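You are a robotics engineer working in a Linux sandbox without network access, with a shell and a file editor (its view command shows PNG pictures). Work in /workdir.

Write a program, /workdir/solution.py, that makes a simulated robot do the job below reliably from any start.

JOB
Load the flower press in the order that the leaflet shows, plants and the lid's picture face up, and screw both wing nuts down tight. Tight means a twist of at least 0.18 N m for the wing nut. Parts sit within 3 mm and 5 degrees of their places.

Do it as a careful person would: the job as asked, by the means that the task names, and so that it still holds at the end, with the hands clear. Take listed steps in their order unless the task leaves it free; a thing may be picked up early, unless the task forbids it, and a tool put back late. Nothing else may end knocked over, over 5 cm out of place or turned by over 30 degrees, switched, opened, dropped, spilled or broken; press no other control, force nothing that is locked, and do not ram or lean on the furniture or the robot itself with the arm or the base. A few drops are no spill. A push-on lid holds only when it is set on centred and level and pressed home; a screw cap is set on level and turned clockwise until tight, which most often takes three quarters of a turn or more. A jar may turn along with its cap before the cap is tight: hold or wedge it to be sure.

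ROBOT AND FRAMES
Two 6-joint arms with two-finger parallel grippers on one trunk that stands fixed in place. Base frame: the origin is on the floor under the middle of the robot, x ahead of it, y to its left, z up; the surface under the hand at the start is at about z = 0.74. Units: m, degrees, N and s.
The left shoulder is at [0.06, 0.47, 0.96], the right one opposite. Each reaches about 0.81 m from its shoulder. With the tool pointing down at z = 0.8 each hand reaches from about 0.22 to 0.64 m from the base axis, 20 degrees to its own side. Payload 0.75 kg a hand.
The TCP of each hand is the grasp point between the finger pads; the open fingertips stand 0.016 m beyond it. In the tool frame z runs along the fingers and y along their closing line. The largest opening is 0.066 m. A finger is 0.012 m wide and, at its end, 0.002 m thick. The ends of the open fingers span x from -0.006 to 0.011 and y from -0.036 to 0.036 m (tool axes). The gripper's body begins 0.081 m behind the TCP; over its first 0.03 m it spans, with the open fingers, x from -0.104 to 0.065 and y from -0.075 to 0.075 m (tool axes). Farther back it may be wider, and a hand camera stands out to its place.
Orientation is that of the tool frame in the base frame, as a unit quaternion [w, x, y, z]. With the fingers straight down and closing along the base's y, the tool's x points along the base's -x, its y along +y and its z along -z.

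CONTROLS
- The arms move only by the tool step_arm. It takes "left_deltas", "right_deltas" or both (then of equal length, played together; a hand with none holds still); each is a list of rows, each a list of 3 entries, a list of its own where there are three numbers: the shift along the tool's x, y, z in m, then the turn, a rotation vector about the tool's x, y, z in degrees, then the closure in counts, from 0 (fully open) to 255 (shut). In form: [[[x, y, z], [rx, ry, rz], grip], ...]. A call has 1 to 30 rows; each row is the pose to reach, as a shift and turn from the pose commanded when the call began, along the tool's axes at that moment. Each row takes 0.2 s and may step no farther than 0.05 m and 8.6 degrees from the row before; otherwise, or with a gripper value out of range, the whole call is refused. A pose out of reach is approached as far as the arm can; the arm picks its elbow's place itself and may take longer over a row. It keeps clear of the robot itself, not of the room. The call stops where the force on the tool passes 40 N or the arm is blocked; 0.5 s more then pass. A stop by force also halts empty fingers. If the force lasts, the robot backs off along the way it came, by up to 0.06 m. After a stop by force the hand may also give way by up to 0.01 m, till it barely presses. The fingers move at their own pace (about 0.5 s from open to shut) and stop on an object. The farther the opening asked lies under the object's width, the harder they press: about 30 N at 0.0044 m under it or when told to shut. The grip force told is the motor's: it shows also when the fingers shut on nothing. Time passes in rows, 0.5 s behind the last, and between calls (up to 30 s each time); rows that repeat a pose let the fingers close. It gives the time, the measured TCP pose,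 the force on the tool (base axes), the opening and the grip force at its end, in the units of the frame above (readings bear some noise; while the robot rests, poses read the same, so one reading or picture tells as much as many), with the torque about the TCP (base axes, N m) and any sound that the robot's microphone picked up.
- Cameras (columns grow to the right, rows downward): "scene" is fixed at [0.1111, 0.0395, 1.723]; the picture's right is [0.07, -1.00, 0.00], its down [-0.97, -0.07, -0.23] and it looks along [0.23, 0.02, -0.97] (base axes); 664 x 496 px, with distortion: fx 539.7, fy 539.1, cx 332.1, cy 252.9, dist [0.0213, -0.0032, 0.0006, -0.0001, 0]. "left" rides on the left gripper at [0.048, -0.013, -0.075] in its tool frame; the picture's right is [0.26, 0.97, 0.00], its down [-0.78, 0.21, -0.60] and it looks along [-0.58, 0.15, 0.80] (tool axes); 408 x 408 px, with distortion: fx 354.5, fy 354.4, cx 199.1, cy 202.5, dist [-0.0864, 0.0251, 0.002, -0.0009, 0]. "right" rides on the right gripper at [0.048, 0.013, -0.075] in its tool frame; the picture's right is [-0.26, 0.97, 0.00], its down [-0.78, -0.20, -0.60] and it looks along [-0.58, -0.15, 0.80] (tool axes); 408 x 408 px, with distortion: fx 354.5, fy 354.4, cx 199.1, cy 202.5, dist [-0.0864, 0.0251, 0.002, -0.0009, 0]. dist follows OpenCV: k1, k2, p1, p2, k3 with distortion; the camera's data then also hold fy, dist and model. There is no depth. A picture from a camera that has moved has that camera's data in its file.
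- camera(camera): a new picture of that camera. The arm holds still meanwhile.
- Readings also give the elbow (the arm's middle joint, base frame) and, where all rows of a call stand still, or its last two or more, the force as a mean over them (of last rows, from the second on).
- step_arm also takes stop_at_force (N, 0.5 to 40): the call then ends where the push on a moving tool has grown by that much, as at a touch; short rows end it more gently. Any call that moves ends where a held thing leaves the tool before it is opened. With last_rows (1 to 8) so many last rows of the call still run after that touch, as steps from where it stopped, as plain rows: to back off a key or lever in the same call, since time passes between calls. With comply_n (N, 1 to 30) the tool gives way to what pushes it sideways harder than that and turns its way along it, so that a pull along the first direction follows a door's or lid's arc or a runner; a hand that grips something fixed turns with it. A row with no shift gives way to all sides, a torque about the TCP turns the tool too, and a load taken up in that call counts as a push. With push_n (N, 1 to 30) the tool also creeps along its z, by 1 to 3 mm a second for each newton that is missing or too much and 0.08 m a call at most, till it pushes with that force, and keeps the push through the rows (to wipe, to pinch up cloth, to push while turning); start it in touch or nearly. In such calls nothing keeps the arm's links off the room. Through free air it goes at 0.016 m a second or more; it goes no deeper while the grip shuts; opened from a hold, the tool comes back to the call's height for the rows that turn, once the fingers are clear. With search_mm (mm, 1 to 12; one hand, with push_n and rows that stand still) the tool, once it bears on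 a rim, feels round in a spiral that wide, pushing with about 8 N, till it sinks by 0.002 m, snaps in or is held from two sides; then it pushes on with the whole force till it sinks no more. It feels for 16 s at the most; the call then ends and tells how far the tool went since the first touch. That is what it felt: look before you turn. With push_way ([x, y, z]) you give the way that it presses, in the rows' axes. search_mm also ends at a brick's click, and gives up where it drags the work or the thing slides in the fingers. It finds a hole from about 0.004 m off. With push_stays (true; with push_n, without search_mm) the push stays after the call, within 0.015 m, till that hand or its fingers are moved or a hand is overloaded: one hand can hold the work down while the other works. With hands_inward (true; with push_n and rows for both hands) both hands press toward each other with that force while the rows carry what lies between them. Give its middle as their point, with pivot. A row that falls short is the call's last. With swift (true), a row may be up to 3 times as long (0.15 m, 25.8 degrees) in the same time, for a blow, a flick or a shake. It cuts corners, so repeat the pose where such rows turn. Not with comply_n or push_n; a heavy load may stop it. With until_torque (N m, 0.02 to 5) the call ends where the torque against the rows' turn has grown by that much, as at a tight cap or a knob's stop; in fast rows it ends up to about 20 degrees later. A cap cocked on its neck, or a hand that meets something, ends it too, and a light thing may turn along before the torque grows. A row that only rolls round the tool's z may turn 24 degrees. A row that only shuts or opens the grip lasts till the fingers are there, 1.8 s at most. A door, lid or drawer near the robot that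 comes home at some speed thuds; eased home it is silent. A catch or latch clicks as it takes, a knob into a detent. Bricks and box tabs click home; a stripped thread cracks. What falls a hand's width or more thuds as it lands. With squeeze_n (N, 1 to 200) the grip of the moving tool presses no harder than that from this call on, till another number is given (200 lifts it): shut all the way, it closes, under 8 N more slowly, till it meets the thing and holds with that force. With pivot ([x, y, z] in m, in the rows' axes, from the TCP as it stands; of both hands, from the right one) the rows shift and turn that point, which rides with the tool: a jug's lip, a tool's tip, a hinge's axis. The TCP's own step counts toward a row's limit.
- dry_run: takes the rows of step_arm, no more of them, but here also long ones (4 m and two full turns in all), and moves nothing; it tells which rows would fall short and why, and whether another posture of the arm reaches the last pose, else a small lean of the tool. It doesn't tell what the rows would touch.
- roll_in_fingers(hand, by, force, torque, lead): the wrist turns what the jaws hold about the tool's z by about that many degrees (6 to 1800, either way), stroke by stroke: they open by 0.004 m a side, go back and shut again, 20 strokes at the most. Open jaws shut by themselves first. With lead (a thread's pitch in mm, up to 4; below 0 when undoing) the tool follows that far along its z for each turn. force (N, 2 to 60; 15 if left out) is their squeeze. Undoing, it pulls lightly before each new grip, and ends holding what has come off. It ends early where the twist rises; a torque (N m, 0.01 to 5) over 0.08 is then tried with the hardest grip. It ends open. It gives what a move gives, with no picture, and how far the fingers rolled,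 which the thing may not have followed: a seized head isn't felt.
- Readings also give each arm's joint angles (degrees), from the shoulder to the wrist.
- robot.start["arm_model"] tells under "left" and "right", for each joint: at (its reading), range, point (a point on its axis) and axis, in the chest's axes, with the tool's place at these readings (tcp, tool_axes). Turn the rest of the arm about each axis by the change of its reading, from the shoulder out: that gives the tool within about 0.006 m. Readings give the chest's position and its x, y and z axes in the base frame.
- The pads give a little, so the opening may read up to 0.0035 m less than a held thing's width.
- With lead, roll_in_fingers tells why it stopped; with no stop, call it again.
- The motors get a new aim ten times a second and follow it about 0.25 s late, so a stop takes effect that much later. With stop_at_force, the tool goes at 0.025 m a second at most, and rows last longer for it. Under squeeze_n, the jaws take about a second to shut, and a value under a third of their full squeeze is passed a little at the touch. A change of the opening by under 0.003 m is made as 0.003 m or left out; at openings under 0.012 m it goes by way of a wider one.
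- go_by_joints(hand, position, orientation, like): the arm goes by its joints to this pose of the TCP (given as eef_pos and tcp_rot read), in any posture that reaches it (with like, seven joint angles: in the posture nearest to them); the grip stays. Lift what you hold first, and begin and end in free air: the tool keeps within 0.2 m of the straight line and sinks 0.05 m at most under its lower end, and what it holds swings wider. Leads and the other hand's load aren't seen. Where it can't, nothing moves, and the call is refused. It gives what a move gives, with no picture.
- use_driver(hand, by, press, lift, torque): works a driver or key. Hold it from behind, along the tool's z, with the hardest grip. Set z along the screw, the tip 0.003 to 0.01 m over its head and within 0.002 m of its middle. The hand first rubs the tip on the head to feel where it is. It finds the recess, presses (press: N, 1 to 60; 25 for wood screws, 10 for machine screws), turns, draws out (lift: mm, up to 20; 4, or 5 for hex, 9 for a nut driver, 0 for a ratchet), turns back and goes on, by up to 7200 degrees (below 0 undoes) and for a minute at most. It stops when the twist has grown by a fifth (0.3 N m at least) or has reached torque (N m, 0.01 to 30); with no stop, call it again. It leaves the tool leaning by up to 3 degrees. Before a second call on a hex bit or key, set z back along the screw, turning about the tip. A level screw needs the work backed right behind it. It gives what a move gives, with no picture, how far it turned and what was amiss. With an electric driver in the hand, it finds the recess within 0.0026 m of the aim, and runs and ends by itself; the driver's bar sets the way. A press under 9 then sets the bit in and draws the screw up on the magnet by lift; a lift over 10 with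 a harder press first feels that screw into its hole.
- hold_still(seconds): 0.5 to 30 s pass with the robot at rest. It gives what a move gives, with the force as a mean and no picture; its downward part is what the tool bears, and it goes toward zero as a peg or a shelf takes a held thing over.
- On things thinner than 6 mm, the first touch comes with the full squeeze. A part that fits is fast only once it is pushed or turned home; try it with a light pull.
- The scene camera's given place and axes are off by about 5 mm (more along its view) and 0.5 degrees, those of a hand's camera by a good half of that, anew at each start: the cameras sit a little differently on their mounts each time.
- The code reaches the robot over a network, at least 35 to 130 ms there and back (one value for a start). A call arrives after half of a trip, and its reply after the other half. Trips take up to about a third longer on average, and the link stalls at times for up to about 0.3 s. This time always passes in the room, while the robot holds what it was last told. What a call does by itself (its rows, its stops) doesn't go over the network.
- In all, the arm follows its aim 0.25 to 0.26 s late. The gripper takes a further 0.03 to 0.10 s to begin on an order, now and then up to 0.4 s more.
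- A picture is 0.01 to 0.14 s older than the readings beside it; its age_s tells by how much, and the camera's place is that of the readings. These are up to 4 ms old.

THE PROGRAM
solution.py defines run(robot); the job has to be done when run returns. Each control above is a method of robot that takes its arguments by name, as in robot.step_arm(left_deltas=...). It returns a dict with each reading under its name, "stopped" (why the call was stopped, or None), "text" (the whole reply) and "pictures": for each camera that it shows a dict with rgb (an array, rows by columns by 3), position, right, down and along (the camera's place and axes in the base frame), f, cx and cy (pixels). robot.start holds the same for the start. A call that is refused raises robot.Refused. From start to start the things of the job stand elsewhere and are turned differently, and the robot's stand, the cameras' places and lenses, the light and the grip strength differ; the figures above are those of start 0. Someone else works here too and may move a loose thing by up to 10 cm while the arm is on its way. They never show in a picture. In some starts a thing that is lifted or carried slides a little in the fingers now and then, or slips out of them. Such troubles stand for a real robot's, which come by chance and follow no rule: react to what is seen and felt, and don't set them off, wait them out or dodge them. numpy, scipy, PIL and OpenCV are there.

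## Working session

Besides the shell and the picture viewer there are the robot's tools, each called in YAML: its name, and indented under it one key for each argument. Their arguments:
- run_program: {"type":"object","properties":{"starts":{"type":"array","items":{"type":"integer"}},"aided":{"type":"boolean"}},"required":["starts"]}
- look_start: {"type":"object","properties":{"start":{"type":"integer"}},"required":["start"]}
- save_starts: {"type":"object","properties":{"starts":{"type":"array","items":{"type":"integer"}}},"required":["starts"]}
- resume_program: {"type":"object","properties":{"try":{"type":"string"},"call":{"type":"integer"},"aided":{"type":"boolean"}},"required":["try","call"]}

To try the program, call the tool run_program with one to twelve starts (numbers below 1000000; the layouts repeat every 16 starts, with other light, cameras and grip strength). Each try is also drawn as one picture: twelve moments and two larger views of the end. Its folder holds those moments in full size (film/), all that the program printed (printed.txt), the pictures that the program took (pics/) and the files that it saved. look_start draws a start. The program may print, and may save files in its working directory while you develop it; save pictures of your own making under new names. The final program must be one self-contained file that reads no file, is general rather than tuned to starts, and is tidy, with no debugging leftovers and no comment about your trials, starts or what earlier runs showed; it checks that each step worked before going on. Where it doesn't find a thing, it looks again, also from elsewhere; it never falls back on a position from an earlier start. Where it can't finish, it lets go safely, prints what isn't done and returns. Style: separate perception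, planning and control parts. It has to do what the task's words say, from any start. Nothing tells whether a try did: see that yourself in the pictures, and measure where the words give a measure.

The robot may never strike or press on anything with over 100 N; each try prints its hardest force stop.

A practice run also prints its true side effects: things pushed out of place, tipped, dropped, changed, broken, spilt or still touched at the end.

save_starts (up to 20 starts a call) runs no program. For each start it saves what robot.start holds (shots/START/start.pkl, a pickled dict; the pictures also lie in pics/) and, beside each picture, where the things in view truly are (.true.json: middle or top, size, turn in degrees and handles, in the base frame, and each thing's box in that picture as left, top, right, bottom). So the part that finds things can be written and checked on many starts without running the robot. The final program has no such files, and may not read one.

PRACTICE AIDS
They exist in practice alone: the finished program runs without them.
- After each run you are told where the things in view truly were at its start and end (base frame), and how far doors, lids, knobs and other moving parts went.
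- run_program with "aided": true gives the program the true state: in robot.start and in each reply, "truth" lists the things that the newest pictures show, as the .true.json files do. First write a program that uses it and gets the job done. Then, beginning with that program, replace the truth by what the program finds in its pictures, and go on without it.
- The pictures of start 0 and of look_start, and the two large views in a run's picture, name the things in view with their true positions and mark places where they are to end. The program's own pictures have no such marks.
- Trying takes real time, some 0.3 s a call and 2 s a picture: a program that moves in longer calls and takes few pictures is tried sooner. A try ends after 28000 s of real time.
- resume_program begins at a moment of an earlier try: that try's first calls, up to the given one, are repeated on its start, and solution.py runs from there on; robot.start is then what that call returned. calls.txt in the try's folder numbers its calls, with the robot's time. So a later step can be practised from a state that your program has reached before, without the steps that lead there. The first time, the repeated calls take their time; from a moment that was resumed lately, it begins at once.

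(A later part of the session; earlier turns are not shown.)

```bash
cd /workdir; grep -v "pic \|aim\|miss" runs/045_start24/log.txt | cut -c1-190 | sed -n '1,400p' | awk '{ if ($0 ~ /twist/) {n++}; print }' | tail -n +12 | head -330
```

```text
 759 1781        vs base[-2  2  0] y1 t0/0 nut[-1  0  0] y1 t1/1
 765 1792        vs nut[0 1 0] y2 t1/2
 768 1794      vs nut[0 1 0] y0 t1/1 base[-2  1 -1] y1 t0/1
 768 1794    AT [ 0.4  0.6 -0.5] True
 774 1819  SCREW_DOWN 1 left 0.0016
 777 1828    _SEARCH nut@[474  82 790] t0 [474.1  82.3 790.1] 
 777 1828    -> True
 782 1835      bear 12 z785.6 [1.2, -1.8, 9.4] base [478 149 769] y-92 | nut0 z796 rel 319 | nut1 z801 rel 54 | board [451 113] y-90
 783 1836    STROKE 
 783 1836      twist -0.06 wind 164 gap 14.0 z785.7 [-2.6, 0.9, 4.5] base [477 150 769] y-92 | nut0 z796 rel 319 | nut1 z801 rel 54 | board [451 113] y-90
 784 1844      twist 0.11 wind 100 gap 14.0 z785.2 [-1.8, 1.7, 9.8] base [477 150 769] y-92 | nut0 z796 rel 319 | nut1 z801 rel 350 | board [451 113] y-90
 785 1848      twist 0.19 wind 35 gap 14.0 z785.1 [-2.8, 0.7, 9.2] base [477 150 769] y-92 | nut0 z796 rel 319 | nut1 z800 rel 285 | board [451 113] y-90
 786 1853      twist 0.19 wind -29 gap 14.0 z784.7 [0.2, -1.5, 15.5] base [478 150 769] y-93 | nut0 z796 rel 320 | nut1 z800 rel 222 | board [451 113] y-90
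 787 1857      twist 0.19 wind -90 gap 14.0 z785.0 [-0.3, -0.3, 11.9] base [478 150 769] y-93 | nut0 z796 rel 320 | nut1 z800 rel 161 | board [451 113] y-90
 787 1857    -> False
 793 1868    _SEARCH nut@[474  84 789] t0 [473.8  83.9 789.4] 
 793 1868    -> True
 799 1875      bear 12 z786.3 [0.7, -0.4, 1.0] base [478 152 769] y-92 | nut0 z796 rel 325 | nut1 z800 rel 160 | board [451 113] y-90
 800 1876      bear 12 z785.6 [-1.9, 1.2, 7.1] base [478 152 769] y-92 | nut0 z796 rel 325 | nut1 z800 rel 160 | board [451 113] y-90
 801 1878      bear 12 z785.1 [-0.1, 0.8, 11.6] base [478 152 769] y-92 | nut0 z796 rel 325 | nut1 z800 rel 160 | board [451 113] y-90
 802 1879    STROKE 
 802 1879      twist -0.08 wind 90 gap 14.0 z785.2 [0.6, 0.0, 10.5] base [476 154 769] y-92 | nut0 z796 rel 325 | nut1 z800 rel 161 | board [451 113] y-90
 803 1887      TEXT stopped in row 19 (left hand): the torque grew by the amount asked; the commanded pose is now the measured one
 804 1888        bear 20 z785.0 [2.3, -1.0, 11.0] base [474 156 769] y-93 | nut0 z796 rel 325 | nut1 z800 rel 99 | board [451 113] y-90
 805 1889      twist 0.13 wind 23 gap 14.0 z784.9 [-1.1, 0.3, 13.2] base [474 156 769] y-93 | nut0 z796 rel 325 | nut1 z800 rel 95 | board [451 113] y-90
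 806 1891      twist 0.14 wind 18 gap 14.0 z784.9 [-1.6, 0.0, 16.5] base [474 156 769] y-93 | nut0 z796 rel 325 | nut1 z800 rel 90 | board [451 113] y-90
 807 1892      twist 0.18 wind 13 gap 14.0 z784.7 [-0.8, 0.0, 17.7] base [474 156 769] y-93 | nut0 z796 rel 325 | nut1 z800 rel 84 | board [451 113] y-90
 808 1894      twist 0.19 wind 8 gap 14.0 z784.6 [-1.6, 0.2, 18.2] base [474 156 769] y-93 | nut0 z796 rel 325 | nut1 z800 rel 80 | board [451 113] y-90
 809 1895      twist 0.17 wind 3 gap 14.0 z784.6 [-1.0, 0.7, 18.4] base [474 156 769] y-93 | nut0 z796 rel 325 | nut1 z800 rel 75 | board [451 113] y-90
 810 1896      twist 0.14 wind -2 gap 14.0 z784.5 [0.8, -2.0, 20.6] base [474 156 769] y-93 | nut0 z796 rel 325 | nut1 z800 rel 70 | board [451 113] y-90
 811 1898      twist 0.21 wind -7 gap 14.0 z784.5 [-1.5, -0.2, 19.0] base [475 156 769] y-93 | nut0 z796 rel 325 | nut1 z800 rel 65 | board [451 113] y-90
 812 1899      twist 0.21 wind -12 gap 14.0 z784.5 [2.1, -1.9, 20.3] base [475 156 769] y-93 | nut0 z796 rel 325 | nut1 z800 rel 60 | board [451 113] y-90
 813 1900      twist 0.21 wind -17 gap 14.0 z784.5 [0.8, -3.2, 21.2] base [475 156 769] y-93 | nut0 z796 rel 325 | nut1 z800 rel 55 | board [451 113] y-90
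 814 1902      twist 0.20 wind -22 gap 14.0 z784.6 [0.5, -2.7, 21.3] base [475 156 769] y-93 | nut0 z796 rel 325 | nut1 z800 rel 50 | board [451 113] y-90
 815 1903      twist 0.18 wind -27 gap 14.0 z784.4 [-1.3, -0.9, 18.8] base [475 156 769] y-93 | nut0 z796 rel 325 | nut1 z800 rel 45 | board [451 113] y-90
 816 1905      twist 0.22 wind -32 gap 14.0 z784.3 [-0.4, -1.9, 20.4] base [475 156 769] y-93 | nut0 z796 rel 325 | nut1 z800 rel 40 | board [451 113] y-90
 817 1906      twist 0.17 wind -37 gap 14.0 z784.3 [-3.4, 0.7, 19.9] base [475 156 769] y-93 | nut0 z796 rel 325 | nut1 z800 rel 35 | board [451 113] y-90
 818 1908      twist 0.20 wind -42 gap 14.0 z784.3 [0.5, -1.2, 20.8] base [475 156 769] y-93 | nut0 z796 rel 325 | nut1 z800 rel 29 | board [451 113] y-90
 819 1909      twist 0.21 wind -47 gap 14.0 z784.3 [-0.7, -1.1, 19.6] base [475 156 769] y-93 | nut0 z796 rel 325 | nut1 z800 rel 25 | board [451 113] y-90
 820 1910      twist 0.25 wind -52 gap 14.0 z784.2 [-3.0, 0.5, 19.7] base [475 156 769] y-93 | nut0 z796 rel 325 | nut1 z800 rel 20 | board [451 113] y-90
 821 1912      twist 0.20 wind -57 gap 14.0 z784.5 [-1.4, 0.3, 19.6] base [475 157 769] y-93 | nut0 z796 rel 325 | nut1 z800 rel 14 | board [451 113] y-90
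 822 1913      twist 0.18 wind -62 gap 14.0 z784.5 [-2.0, -0.6, 20.0] base [475 157 769] y-93 | nut0 z796 rel 325 | nut1 z800 rel 9 | board [451 113] y-90
 823 1915      twist 0.19 wind -67 gap 14.0 z784.2 [-2.5, 0.2, 18.6] base [475 157 769] y-93 | nut0 z796 rel 325 | nut1 z800 rel 4 | board [451 113] y-90
 824 1916      twist 0.21 wind -71 gap 14.0 z784.1 [-0.3, -2.1, 22.1] base [475 157 769] y-93 | nut0 z796 rel 325 | nut1 z800 rel 0 | board [452 113] y-90
 825 1917      twist 0.18 wind -77 gap 14.0 z784.4 [-1.5, -0.4, 21.2] base [476 157 769] y-93 | nut0 z796 rel 325 | nut1 z800 rel 354 | board [452 113] y-90
 826 1919      twist 0.18 wind -82 gap 14.0 z784.4 [-0.2, -1.6, 21.1] base [476 157 769] y-93 | nut0 z796 rel 325 | nut1 z800 rel 349 | board [452 113] y-90
 827 1920      twist 0.19 wind -87 gap 14.0 z784.2 [-0.3, -1.7, 20.3] base [476 157 769] y-93 | nut0 z796 rel 325 | nut1 z800 rel 344 | board [452 113] y-90
 828 1922      twist 0.22 wind -92 gap 14.0 z784.2 [-1.4, -0.1, 20.3] base [476 157 769] y-93 | nut0 z796 rel 325 | nut1 z800 rel 340 | board [452 113] y-90
 829 1923      twist 0.21 wind -97 gap 14.0 z784.1 [-2.9, 0.1, 19.9] base [476 157 769] y-93 | nut0 z796 rel 325 | nut1 z800 rel 334 | board [452 113] y-90
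 830 1924      twist 0.22 wind -102 gap 14.0 z784.2 [-0.1, -0.8, 18.5] base [477 157 769] y-93 | nut0 z796 rel 325 | nut1 z800 rel 329 | board [452 113] y-90
 831 1926      twist 0.19 wind -107 gap 14.0 z784.2 [-1.1, -0.7, 20.5] base [477 156 769] y-94 | nut0 z796 rel 325 | nut1 z799 rel 325 | board [452 113] y-90
 832 1927      twist 0.22 wind -112 gap 14.0 z784.2 [-1.4, -0.6, 20.5] base [478 156 769] y-94 | nut0 z796 rel 325 | nut1 z799 rel 320 | board [452 113] y-90
 833 1929      twist 0.21 wind -117 gap 14.0 z784.4 [-2.4, -0.1, 19.4] base [478 156 769] y-94 | nut0 z796 rel 325 | nut1 z799 rel 315 | board [452 113] y-90
 834 1930      twist 0.24 wind -122 gap 14.0 z784.4 [-1.5, -0.1, 18.7] base [479 156 769] y-94 | nut0 z796 rel 325 | nut1 z799 rel 311 | board [452 113] y-90
 835 1932      twist 0.24 wind -127 gap 14.0 z784.4 [-2.5, 0.1, 20.7] base [479 156 769] y-94 | nut0 z796 rel 325 | nut1 z799 rel 305 | board [452 113] y-90
 836 1933      twist 0.24 wind -132 gap 14.0 z784.3 [-1.0, -0.9, 20.9] base [479 156 769] y-94 | nut0 z796 rel 325 | nut1 z799 rel 300 | board [452 113] y-90
 837 1934      twist 0.21 wind -137 gap 14.0 z784.2 [-3.2, 0.2, 19.9] base [479 156 769] y-94 | nut0 z796 rel 325 | nut1 z799 rel 295 | board [452 113] y-90
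 838 1936      twist 0.21 wind -142 gap 14.0 z784.1 [-1.1, -1.6, 19.8] base [479 156 769] y-94 | nut0 z796 rel 325 | nut1 z799 rel 290 | board [452 113] y-90
 838 1936    -> False
 846 1952      vs base[-6  1  0] y5 t0/0
 848 1954      vs base[-5  2  0] y5 t0/0
 853 1961      bear 12 z785.7 [0.7, -1.1, 6.5] base [480 156 769] y-94 | nut0 z796 rel 325 | nut1 z799 rel 290 | board [452 113] y-90
 854 1962      bear 12 z785.6 [-0.8, 1.0, 9.5] base [480 156 769] y-94 | nut0 z796 rel 325 | nut1 z799 rel 290 | board [452 113] y-90
 855 1964    STROKE 
 855 1964      twist 0.00 wind 38 gap 14.0 z785.6 [-1.1, 1.0, 8.6] base [480 158 769] y-94 | nut0 z796 rel 325 | nut1 z799 rel 290 | board [452 113] y-90
 856 1971      twist 0.07 wind -26 gap 14.0 z785.2 [-0.1, -1.3, 9.3] base [480 159 769] y-94 | nut0 z796 rel 325 | nut1 z799 rel 226 | board [452 113] y-90
 857 1975      twist 0.13 wind -90 gap 14.0 z784.9 [-1.9, 0.3, 11.7] base [480 159 769] y-94 | nut0 z796 rel 325 | nut1 z799 rel 162 | board [452 113] y-90
 857 1975    -> False
 863 1986    _SEARCH nut@[474  92 788] t0 [473.7  92.2 788. ] 
 863 1986    -> True
 869 1994      bear 12 z785.5 [-0.8, -0.7, 5.4] base [478 161 769] y-94 | nut0 z796 rel 325 | nut1 z799 rel 162 | board [452 113] y-90
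 870 1995      bear 12 z785.0 [1.9, -1.3, 11.0] base [478 161 769] y-94 | nut0 z796 rel 325 | nut1 z799 rel 162 | board [452 113] y-90
 871 1996    STROKE 
 871 1996      twist -0.04 wind 89 gap 14.0 z785.2 [-2.0, 0.8, 7.3] base [477 163 769] y-95 | nut0 z796 rel 325 | nut1 z799 rel 163 | board [452 113] y-90
 872 2004      twist 0.06 wind 25 gap 14.0 z785.0 [0.9, -1.2, 10.2] base [476 164 769] y-95 | nut0 z796 rel 325 | nut1 z799 rel 99 | board [452 113] y-90
 873 2008      twist 0.16 wind -40 gap 14.0 z784.6 [0.4, -1.9, 14.4] base [476 165 769] y-95 | nut0 z796 rel 325 | nut1 z799 rel 34 | board [452 113] y-90
 874 2012      twist 0.19 wind -90 gap 14.0 z784.6 [-1.1, -1.8, 12.1] base [476 165 769] y-95 | nut0 z796 rel 325 | nut1 z799 rel 344 | board [452 113] y-90
 874 2012    -> False
 882 2024    FIND_PRESS 
 882 2024    -> True
 882 2024  SCREW_DOWN 0 left -inf
 887 2035      vs base[-1  1  0] y1 t0/0
 889 2037      vs base[-1  1  0] y1 t0/0
 895 2044      bear 12 z788.3 [0.4, 0.5, 0.5] base [478 163 769] y-95 | nut0 z796 rel 325 | nut1 z799 rel 345 | board [452 113] y-90
 896 2045      bear 12 z786.9 [1.6, 0.1, 0.4] base [478 163 769] y-95 | nut0 z796 rel 325 | nut1 z799 rel 345 | board [452 113] y-90
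 897 2046      bear 12 z786.0 [1.2, 0.6, 4.3] base [478 163 769] y-95 | nut0 z796 rel 325 | nut1 z799 rel 345 | board [452 113] y-90
 898 2048      bear 12 z785.6 [0.4, 0.0, 8.5] base [478 163 769] y-95 | nut0 z796 rel 325 | nut1 z799 rel 345 | board [452 113] y-90
 899 2049    STROKE 
 899 2049      twist 0.07 wind 77 gap 14.8 z785.5 [-0.4, 1.1, 8.4] base [476 165 769] y-94 | nut0 z796 rel 325 | nut1 z799 rel 345 | board [452 113] y-90
 900 2056      twist 0.18 wind 14 gap 14.8 z785.4 [-0.1, 0.9, 11.8] base [475 165 769] y-94 | nut0 z796 rel 261 | nut1 z799 rel 344 | board [452 113] y-90
 901 2060      twist 0.13 wind -49 gap 14.8 z785.1 [0.9, -0.4, 13.2] base [475 165 769] y-94 | nut0 z796 rel 196 | nut1 z799 rel 344 | board [452 113] y-90
 902 2064      TEXT stopped in row 12 (left hand): the torque grew by the amount asked; the commanded pose is now the measured one
 903 2065        bear 20 z785.4 [-2.5, 1.9, 10.2] base [470 166 769] y-97 | nut0 z796 rel 184 | nut1 z799 rel 345 | board [452 113] y-90
 904 2066      twist 0.44 wind -89 gap 14.0 z785.2 [-1.0, -0.6, 14.9] base [470 166 769] y-97 | nut0 z796 rel 182 | nut1 z799 rel 345 | board [452 113] y-90
 905 2067      twist 0.40 wind -92 gap 14.4 z785.0 [-0.5, -1.2, 18.3] base [467 166 769] y-99 | nut0 z796 rel 182 | nut1 z799 rel 345 | board [452 113] y-90
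 906 2068      twist 0.52 wind -93 gap 14.4 z784.9 [0.0, -1.1, 18.6] base [465 166 769] y-100 | nut0 z796 rel 182 | nut1 z799 rel 344 | board [452 113] y-90
 906 2068    -> True
 914 2081    FIND_PRESS 
 914 2081    -> True
 916 2092  wait base [468 165 769] y-102 | nut0 z796 rel 183 | nut1 z799 rel 345 | board [452 113] y-90
 917 2100  wait base [468 165 769] y-102 | nut0 z796 rel 183 | nut1 z799 rel 345 | board [452 113] y-90
 917 2100  SCREW_DOWN 1 left -inf
 923 2114      vs base[-2  0  0] y1 t0/0
 925 2116      vs base[-2  0  0] y1 t0/0
 933 2125      bear 12 z789.3 [1.5, -1.0, -0.5] base [468 165 769] y-102 | nut0 z796 rel 183 | nut1 z799 rel 345 | board [452 113] y-90
 934 2126      bear 12 z786.1 [1.7, 0.3, 1.8] base [467 165 769] y-102 | nut0 z796 rel 183 | nut1 z799 rel 345 | board [452 113] y-90
 935 2127      bear 12 z785.6 [0.9, 0.0, 8.7] base [467 165 769] y-102 | nut0 z796 rel 183 | nut1 z799 rel 345 | board [452 113] y-90
 936 2129    STROKE 
 936 2129      twist -0.05 wind 85 gap 14.0 z785.3 [1.9, -0.8, 9.9] base [466 167 769] y-102 | nut0 z796 rel 183 | nut1 z799 rel 345 | board [452 113] y-90
 937 2135      twist 0.10 wind 22 gap 14.0 z785.2 [1.3, -3.0, 9.4] base [465 168 769] y-102 | nut0 z796 rel 182 | nut1 z798 rel 281 | board [452 113] y-90
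 938 2139      twist 0.09 wind -42 gap 14.0 z785.1 [2.1, -2.6, 12.0] base [465 168 769] y-103 | nut0 z796 rel 183 | nut1 z798 rel 217 | board [452 113] y-90
 939 2144      twist 0.10 wind -91 gap 14.0 z785.0 [1.8, -0.4, 12.1] base [466 168 769] y-103 | nut0 z796 rel 183 | nut1 z798 rel 169 | board [452 113] y-90
 939 2144    -> False
 945 2155    _SEARCH nut@[447 102 787] t0 [447.  101.8 786.9] 
 945 2155    -> True
 951 2163      bear 12 z786.1 [-0.6, -1.1, 1.3] base [465 170 769] y-103 | nut0 z796 rel 183 | nut1 z798 rel 169 | board [452 113] y-90
 952 2164      bear 12 z785.2 [-0.3, -0.6, 8.1] base [465 170 769] y-103 | nut0 z796 rel 183 | nut1 z798 rel 169 | board [452 113] y-90
 953 2165    STROKE 
 953 2165      twist 0.03 wind 87 gap 14.0 z785.2 [-0.6, 0.9, 8.2] base [463 171 769] y-103 | nut0 z796 rel 183 | nut1 z798 rel 169 | board [452 113] y-90
 954 2171      twist 0.12 wind 23 gap 14.0 z785.0 [-1.7, -0.1, 8.4] base [463 172 769] y-103 | nut0 z796 rel 182 | nut1 z798 rel 104 | board [452 113] y-90
 955 2175      twist 0.11 wind -40 gap 14.0 z784.9 [-1.3, -0.6, 11.2] base [463 172 769] y-103 | nut0 z796 rel 182 | nut1 z798 rel 40 | board [452 113] y-90
 956 2179      twist 0.15 wind -90 gap 14.0 z784.5 [0.5, -0.7, 15.2] base [463 172 769] y-103 | nut0 z796 rel 182 | nut1 z798 rel 350 | board [452 113] y-90
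 956 2179    -> False
 962 2190    _SEARCH nut@[444 107 786] t0 [444.2 106.7 786.4] 
 962 2190    -> True
 967 2196      bear 12 z786.0 [2.5, -1.8, -0.7] base [463 173 769] y-104 | nut0 z796 rel 182 | nut1 z798 rel 350 | board [452 113] y-90
 968 2197      bear 12 z785.6 [2.5, -2.7, 1.3] base [463 173 769] y-104 | nut0 z796 rel 182 | nut1 z798 rel 350 | board [452 113] y-90
 969 2198      bear 12 z785.3 [4.7, -2.9, 5.8] base [463 173 769] y-104 | nut0 z796 rel 182 | nut1 z798 rel 350 | board [452 113] y-90
 970 2200      bear 12 z784.8 [1.8, -0.8, 9.2] base [463 173 769] y-104 | nut0 z796 rel 182 | nut1 z798 rel 350 | board [452 113] y-90
 971 2201    STROKE 
 971 2201      twist -0.03 wind 88 gap 14.0 z784.9 [2.2, -1.5, 9.5] base [464 175 769] y-107 | nut0 z796 rel 183 | nut1 z798 rel 351 | board [451 114] y-90
 972 2208      twist 0.10 wind 24 gap 14.0 z785.0 [3.0, -3.7, 9.7] base [464 176 769] y-107 | nut0 z796 rel 182 | nut1 z797 rel 288 | board [451 114] y-90
 973 2214      twist 0.13 wind -40 gap 14.0 z784.8 [2.0, -4.7, 11.5] base [464 176 769] y-108 | nut0 z796 rel 183 | nut1 z797 rel 225 | board [451 114] y-90
 974 2217      twist 0.16 wind -90 gap 14.0 z784.6 [0.5, -2.6, 14.7] base [464 176 769] y-108 | nut0 z796 rel 183 | nut1 z797 rel 175 | board [451 114] y-90
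 974 2217    -> False
 980 2228    _SEARCH nut@[438 112 786] t0 [438.5 112.  786. ] 
 980 2228    -> True
 984 2234      bear 12 z788.0 [0.4, -1.3, 0.9] base [465 175 769] y-108 | nut0 z796 rel 183 | nut1 z797 rel 175 | board [451 114] y-90
 985 2235      bear 12 z785.1 [-0.3, 0.5, 6.4] base [465 175 769] y-108 | nut0 z796 rel 183 | nut1 z797 rel 175 | board [451 114] y-90
 986 2236      bear 12 z785.0 [-0.5, 1.8, 8.9] base [465 175 769] y-108 | nut0 z796 rel 183 | nut1 z797 rel 175 | board [451 114] y-90
 987 2237    STROKE 
 987 2237      twist 0.01 wind 89 gap 14.0 z785.0 [-1.7, -0.8, 9.7] base [464 176 769] y-108 | nut0 z796 rel 183 | nut1 z797 rel 175 | board [451 114] y-90
 988 2244      twist 0.11 wind 25 gap 13.6 z784.8 [-0.1, -0.9, 10.3] base [464 177 769] y-108 | nut0 z796 rel 183 | nut1 z797 rel 112 | board [451 114] y-90
 989 2249      twist 0.15 wind -39 gap 14.0 z784.8 [-1.3, -1.2, 10.9] base [465 177 769] y-108 | nut0 z796 rel 183 | nut1 z797 rel 47 | board [451 114] y-90
 990 2252      twist 0.15 wind -90 gap 14.0 z784.6 [-1.1, -1.2, 14.6] base [466 177 769] y-108 | nut0 z796 rel 183 | nut1 z797 rel 356 | board [451 114] y-90
 990 2252    -> False
 996 2264    _SEARCH nut@[439 112 786] t0 [438.8 112.3 786. ] 
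 996 2264    -> True
1000 2269      bear 12 z785.5 [-0.1, 0.0, 4.5] base [467 175 769] y-108 | nut0 z796 rel 183 | nut1 z797 rel 356 | board [451 114] y-90
1001 2270      bear 12 z785.1 [-0.6, -0.8, 7.3] base [467 175 769] y-108 | nut0 z796 rel 183 | nut1 z797 rel 356 | board [451 114] y-90
1002 2271      bear 12 z784.6 [0.2, -0.7, 10.1] base [467 175 769] y-108 | nut0 z796 rel 183 | nut1 z797 rel 356 | board [451 114] y-90
1003 2273    STROKE 
1003 2273      twist -0.02 wind 89 gap 14.0 z784.5 [0.7, -1.2, 12.3] base [466 176 769] y-107 | nut0 z796 rel 183 | nut1 z797 rel 356 | board [451 114] y-90
1004 2279      twist 0.17 wind 26 gap 14.0 z784.8 [-1.8, -1.7, 9.2] base [466 177 769] y-108 | nut0 z796 rel 184 | nut1 z796 rel 293 | board [451 114] y-90
1005 2284      twist 0.23 wind -39 gap 14.0 z784.3 [-1.3, -2.9, 14.1] base [466 177 769] y-108 | nut0 z796 rel 184 | nut1 z796 rel 228 | board [451 114] y-91
1006 2287      twist 0.18 wind -90 gap 14.0 z784.5 [-1.5, -1.3, 13.9] base [467 177 769] y-108 | nut0 z796 rel 184 | nut1 z796 rel 177 | board [451 114] y-91
1006 2287    -> False
1012 2299    _SEARCH nut@[441 113 786] t0 [441.5 112.9 786. ] 
1012 2299    -> True
1017 2305      bear 12 z786.5 [1.0, -1.1, -0.7] base [468 175 769] y-107 | nut0 z796 rel 183 | nut1 z796 rel 176 | board [451 114] y-91
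1018 2306      bear 12 z785.5 [3.4, -1.9, 5.9] base [468 176 769] y-107 | nut0 z796 rel 183 | nut1 z796 rel 176 | board [451 114] y-91
1019 2308      bear 12 z785.2 [2.7, -1.8, 8.9] base [468 176 769] y-107 | nut0 z796 rel 183 | nut1 z796 rel 176 | board [451 114] y-91
1020 2309    STROKE 
1020 2309      twist 0.02 wind 90 gap 14.0 z785.2 [0.4, -0.8, 5.7] base [466 177 769] y-108 | nut0 z796 rel 184 | nut1 z796 rel 177 | board [451 114] y-91
1021 2316      twist 0.15 wind 27 gap 14.0 z785.1 [3.0, -1.8, 8.1] base [465 179 769] y-109 | nut0 z796 rel 184 | nut1 z796 rel 114 | board [451 114] y-91
1022 2320      twist 0.06 wind -38 gap 14.0 z784.8 [1.5, -1.5, 11.5] base [465 179 769] y-109 | nut0 z796 rel 184 | nut1 z796 rel 48 | board [451 115] y-91
1023 2325      twist 0.18 wind -90 gap 14.0 z784.6 [-1.5, 0.5, 14.3] base [466 179 769] y-109 | nut0 z796 rel 184 | nut1 z796 rel 357 | board [451 115] y-91
1023 2325    -> False
1029 2336    _SEARCH nut@[439 115 786] t0 [438.5 114.9 786. ] 
1029 2336    -> True
1032 2340      bear 12 z785.4 [-1.2, 0.8, 2.1] base [466 178 769] y-109 | nut0 z796 rel 184 | nut1 z796 rel 358 | board [451 114] y-91
1033 2341      bear 12 z785.1 [1.2, -0.4, 10.7] base [466 178 769] y-109 | nut0 z796 rel 184 | nut1 z796 rel 358 | board [451 114] y-91
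1034 2343    STROKE 
1034 2343      twist -0.03 wind 90 gap 14.0 z785.1 [-0.5, 0.6, 5.8] base [466 179 769] y-109 | nut0 z796 rel 185 | nut1 z796 rel 358 | board [451 115] y-91
1035 2348      TEXT stopped in row 11 (left hand): the torque grew by the amount asked; the commanded pose is now the measured one
1036 2349        bear 20 z785.0 [0.9, -0.9, 7.4] base [466 179 769] y-109 | nut0 z796 rel 184 | nut1 z796 rel 322 | board [451 115] y-91
1037 2350      twist 0.29 wind 47 gap 14.0 z784.9 [-0.7, -1.2, 12.7] base [466 179 769] y-109 | nut0 z796 rel 184 | nut1 z796 rel 321 | board [451 115] y-91
1038 2352      twist 0.38 wind 42 gap 14.4 z784.7 [1.2, -2.2, 16.7] base [471 178 769] y-112 | nut0 z796 rel 184 | nut1 z795 rel 321 | board [451 115] y-91
1039 2353      twist 0.37 wind 41 gap 14.4 z784.7 [1.6, -1.7, 16.1] base [473 178 769] y-114 | nut0 z796 rel 184 | nut1 z796 rel 321 | board [451 115] y-91
1040 2354      twist 0.42 wind 39 gap 14.4 z784.6 [-0.4, -0.4, 17.7] base [475 177 769] y-115 | nut0 z796 rel 184 | nut1 z795 rel 321 | board [451 115] y-91
1041 2355      twist 0.39 wind 37 gap 14.4 z784.6 [0.8, 0.1, 19.4] base [478 176 769] y-117 | nut0 z796 rel 184 | nut1 z795 rel 321 | board [451 115] y-91
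1042 2356      twist 0.41 wind 35 gap 14.4 z784.5 [1.7, -1.6, 19.1] base [481 176 769] y-119 | nut0 z796 rel 184 | nut1 z795 rel 321 | board [451 115] y-91
1043 2358      twist 0.49 wind 33 gap 14.8 z784.5 [3.2, -1.7, 20.1] base [483 175 769] y-121 | nut0 z796 rel 184 | nut1 z795 rel 322 | board [451 115] y-91
1043 2358    -> True
1051 2370    FIND_PRESS 
1051 2370    -> True
1053 2380  wait base [484 174 769] y-120 | nut0 z796 rel 184 | nut1 z796 rel 322 | board [451 115] y-91
1054 2389  wait base [484 174 769] y-120 | nut0 z796 rel 184 | nut1 z796 rel 322 | board [451 115] y-91
1055 2397  wait base [484 174 769] y-120 | nut0 z796 rel 184 | nut1 z796 rel 322 | board [451 115] y-91
1056 2406  wait base [484 174 769] y-120 | nut0 z796 rel 184 | nut1 z796 rel 322 | board [451 115] y-91
1057 2414  wait base [484 174 769] y-120 | nut0 z796 rel 184 | nut1 z796 rel 322 | board [451 115] y-91
1058 2423  wait base [484 174 769] y-120 | nut0 z796 rel 184 | nut1 z796 rel 322 | board [451 115] y-91
1059 2432  wait base [484 174 769] y-120 | nut0 z796 rel 184 | nut1 z796 rel 322 | board [451 115] y-91
1060 2440  wait base [484 174 769] y-120 | nut0 z796 rel 184 | nut1 z796 rel 322 | board [451 115] y-91
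1060 2440  EXAMINE nut@[445 118 786] t0
1065 2449  => nut@[445 117 786] t0
1065 2449    vs nut[0 1 0] y1 t0/0
1065 2449  SCREW_DOWN 1 left -inf
1069 2456      vs base[-1  3  0] y1 t0/0
1071 2459      vs base[-1  3  0] y1 t0/0
1079 2469      bear 12 z792.0 [1.5, -0.8, 0.4] base [484 174 769] y-120 | nut0 z796 rel 184 | nut1 z796 rel 322 | board [451 115] y-91
1080 2470      bear 12 z787.5 [-1.4, 0.3, 0.1] base [484 174 769] y-120 | nut0 z796 rel 184 | nut1 z796 rel 322 | board [451 115] y-91
1081 2471      bear 12 z785.5 [1.5, -1.0, 7.6] base [484 174 769] y-120 | nut0 z796 rel 184 | nut1 z796 rel 322 | board [451 115] y-91
1082 2472      bear 12 z785.3 [0.8, -0.7, 12.5] base [484 174 769] y-120 | nut0 z796 rel 184 | nut1 z796 rel 322 | board [451 115] y-91
1083 2474    STROKE 
1083 2474      twist -0.01 wind 42 gap 14.0 z785.4 [-1.6, 0.3, 8.2] base [483 176 769] y-120 | nut0 z796 rel 185 | nut1 z796 rel 322 | board [451 115] y-91
1084 2475      TEXT stopped in row 3 (left hand): the torque grew by the amount asked; the commanded pose is now the measured one
1085 2476        bear 20 z785.5 [2.7, -2.6, 9.5] base [484 176 769] y-120 | nut0 z796 rel 185 | nut1 z796 rel 324 | board [451 115] y-91
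1086 2478      twist 0.33 wind 37 gap 14.0 z785.4 [2.9, -2.9, 12.7] base [484 176 769] y-120 | nut0 z796 rel 185 | nut1 z796 rel 321 | board [451 115] y-91
1087 2479      twist 0.35 wind 35 gap 14.4 z785.3 [1.4, -1.7, 15.7] base [484 176 769] y-120 | nut0 z796 rel 184 | nut1 z796 rel 321 | board [451 115] y-91
1088 2480      twist 0.38 wind 33 gap 14.4 z785.2 [-0.4, -0.3, 15.8] base [485 175 769] y-121 | nut0 z796 rel 184 | nut1 z796 rel 321 | board [451 115] y-91
1089 2481      twist 0.34 wind 32 gap 14.4 z785.2 [0.0, 0.0, 17.2] base [487 175 769] y-123 | nut0 z796 rel 185 | nut1 z795 rel 322 | board [451 115] y-91
1090 2482      twist 0.43 wind 30 gap 14.4 z784.9 [-1.0, 0.4, 17.9] base [490 174 769] y-124 | nut0 z796 rel 184 | nut1 z795 rel 321 | board [451 115] y-91
1091 2484      twist 0.55 wind 28 gap 15.2 z784.9 [-1.3, 0.7, 20.6] base [490 174 769] y-124 | nut0 z796 rel 184 | nut1 z795 rel 321 | board [451 115] y-91
1091 2484    -> True
1099 2495    FIND_PRESS 
1099 2495    -> True
1101 2505  wait base [490 173 769] y-124 | nut0 z796 rel 184 | nut1 z796 rel 321 | board [451 115] y-91
1102 2514  wait base [490 173 769] y-124 | nut0 z796 rel 184 | nut1 z796 rel 321 | board [451 115] y-91
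1102 2514  EXAMINE nut@[530 246 786] t0
1107 2521  => nut@[530 245 786] t1
1107 2521    vs nut[-2  3  0] y1 t1/0
1107 2521  SCREW_DOWN 0 left -inf
1111 2528      vs base[-2  2  0] y-0 t0/0
1113 2530      vs base[-2  2  0] y-0 t0/0
1119 2537      bear 12 z790.5 [2.6, -1.6, 0.6] base [490 173 769] y-124 | nut0 z796 rel 184 | nut1 z796 rel 321 | board [451 115] y-91
1120 2538      bear 12 z789.8 [-0.3, 0.3, 0.3] base [490 173 769] y-124 | nut0 z796 rel 184 | nut1 z796 rel 321 | board [451 115] y-91
1121 2540      bear 12 z785.5 [1.0, -0.7, 4.9] base [490 173 769] y-124 | nut0 z796 rel 184 | nut1 z796 rel 321 | board [451 115] y-91
1122 2541      bear 12 z785.4 [0.1, 0.5, 7.4] base [489 173 769] y-124 | nut0 z796 rel 184 | nut1 z796 rel 321 | board [451 115] y-91
1123 2542      bear 12 z785.4 [0.1, 0.4, 9.8] base [489 173 769] y-124 | nut0 z796 rel 184 | nut1 z796 rel 321 | board [451 115] y-91
1124 2543    STROKE 
1124 2543      twist 0.00 wind 64 gap 14.0 z785.3 [-0.5, -0.2, 11.2] base [488 175 769] y-123 | nut0 z796 rel 184 | nut1 z796 rel 321 | board [451 115] y-91
1125 2544      TEXT stopped in row 3 (left hand): the torque grew by the amount asked; the commanded pose is now the measured one
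1126 2546        bear 20 z785.5 [0.7, 1.3, 6.6] base [488 175 769] y-124 | nut0 z796 rel 184 | nut1 z796 rel 322 | board [451 115] y-91
1127 2547      twist 0.28 wind 56 gap 14.0 z785.2 [1.0, -0.4, 12.8] base [488 175 769] y-124 | nut0 z796 rel 182 | nut1 z796 rel 322 | board [451 115] y-91
1128 2548      twist 0.39 wind 52 gap 14.4 z785.3 [0.7, 0.1, 15.2] base [486 177 769] y-125 | nut0 z796 rel 182 | nut1 z796 rel 321 | board [451 115] y-91
1129 2550      twist 0.34 wind 50 gap 14.4 z785.0 [-1.4, 1.6, 17.2] base [484 179 769] y-127 | nut0 z796 rel 182 | nut1 z796 rel 321 | board [451 115] y-91
1130 2551      twist 0.41 wind 48 gap 14.4 z784.8 [-2.1, 2.3, 18.7] base [482 182 769] y-129 | nut0 z796 rel 182 | nut1 z796 rel 321 | board [451 115] y-91
1131 2552      twist 0.54 wind 46 gap 14.4 z784.7 [-0.9, 0.7, 21.2] base [481 183 769] y-130 | nut0 z796 rel 182 | nut1 z796 rel 321 | board [451 115] y-91
1131 2552    -> True
1139 2564    FIND_PRESS 
1139 2564    -> True
1141 2574  wait base [482 182 769] y-130 | nut0 z796 rel 182 | nut1 z796 rel 321 | board [451 115] y-91
1142 2582  wait base [482 182 769] y-130 | nut0 z796 rel 182 | nut1 z796 rel 321 | board [451 115] y-91
1144 2591  wait base [482 182 769] y-130 | nut0 z796 rel 182 | nut1 z796 rel 321 | board [451 115] y-91
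1145 2600  wait base [482 182 769] y-130 | nut0 z796 rel 182 | nut1 z796 rel 321 | board [451 115] y-91
1146 2608  wait base [482 182 769] y-130 | nut0 z796 rel 182 | nut1 z796 rel 321 | board [451 115] y-91
1147 2617  wait base [482 182 769] y-130 | nut0 z796 rel 182 | nut1 z796 rel 321 | board [451 115] y-91
1148 2626  wait base [482 182 769] y-130 | nut0 z796 rel 182 | nut1 z796 rel 321 | board [451 115] y-91
1148 2626  EXAMINE nut@[529 250 786] t0
1153 2633  => nut@[529 249 786] t1
1153 2633    vs nut[-2  3  0] y1 t1/0
1153 2633  SCREW_DOWN 0 left -inf
1157 2640      vs base[-2  2  0] y-0 t0/0
1159 2642      vs base[-2  2  0] y-0 t0/0
1164 2648      bear 12 z785.8 [2.0, -1.2, 7.1] base [482 182 769] y-130 | nut0 z796 rel 182 | nut1 z796 rel 321 | board [451 115] y-91
1165 2649      bear 12 z785.7 [0.4, 0.9, 7.7] base [482 182 769] y-130 | nut0 z796 rel 182 | nut1 z796 rel 321 | board [451 115] y-91
1166 2650      bear 12 z785.6 [-0.7, 0.2, 10.2] base [482 182 769] y-130 | nut0 z796 rel 182 | nut1 z796 rel 321 | board [451 115] y-91
1167 2652    STROKE 
1167 2652      twist -0.03 wind 56 gap 14.0 z785.4 [0.8, -1.2, 14.0] base [482 182 769] y-130 | nut0 z796 rel 182 | nut1 z796 rel 322 | board [451 115] y-91
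1168 2653      TEXT stopped in row 3 (left hand): the torque grew by the amount asked; the commanded pose is now the measured one
1169 2654        bear 20 z785.7 [0.8, 0.4, 6.0] base [481 183 769] y-130 | nut0 z796 rel 184 | nut1 z796 rel 321 | board [451 115] y-91
1170 2656      twist 0.28 wind 50 gap 14.0 z785.5 [1.0, -0.8, 10.7] base [481 183 769] y-130 | nut0 z796 rel 182 | nut1 z796 rel 321 | board [451 115] y-91
1171 2657      twist 0.48 wind 46 gap 14.8 z785.2 [0.8, -0.5, 15.4] base [481 183 769] y-130 | nut0 z796 rel 182 | nut1 z796 rel 321 | board [451 115] y-91
1172 2658      twist 0.54 wind 43 gap 15.2 z785.2 [1.2, -1.6, 18.6] base [481 183 769] y-130 | nut0 z796 rel 182 | nut1 z796 rel 321 | board [451 115] y-91
1172 2658    -> True
1173 2661    TEXT left hand out of reach, approached as far as the arm can: row 1 (row 1: the arm can't take that pose from this posture; short by 0.0 m and 4.0 degrees)
1173 2661    !! the left arm fell short of a pose
1173 2661  PRINT )
                                                                           ~~~~~~~~~~~~~~^^^^^^^^^^^^^^^^^^^^^
  File "solution.py", line 2648, in f
    try: r=fn(self,*a,**k)
           ~~^^^^^^^^^^^^^
  File "solution.py", line 2496, in screw_down
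    self.let_go(grip, 0.006)
    ~~~~~~~~~~~^^^^^^^^^^^^^
  File "solution.py", line 2205, in let_go
    self.arms[grip.side].set_gap(min(grip.width + room, OPEN_GAP))
    ~~~~~~~~~~~~~~~~~~~~~~~~~~~~^^^^^^^^^^^^^^^^^^^^^^^^^^^^^^^^^^
  File "solution.py", line 2047, in set_gap
    self.send([self.command] * 3, squeeze_n=squeeze)
    ~~~~~~~~~^^^^^^^^^^^^^^^^^^^^^^^^^^^^^^^^^^^^^^^
  File "solution.py", line 2715, in send
    try: _send(self,poses,**o)
         ~~~~~^^^^^^^^^^^^^^^^
  File "solution.py", line 1896, in send
    raise Trouble("the %s arm fell short of a pose" % self.side)
<run_path>.Trouble: the left arm fell short of a pose
```

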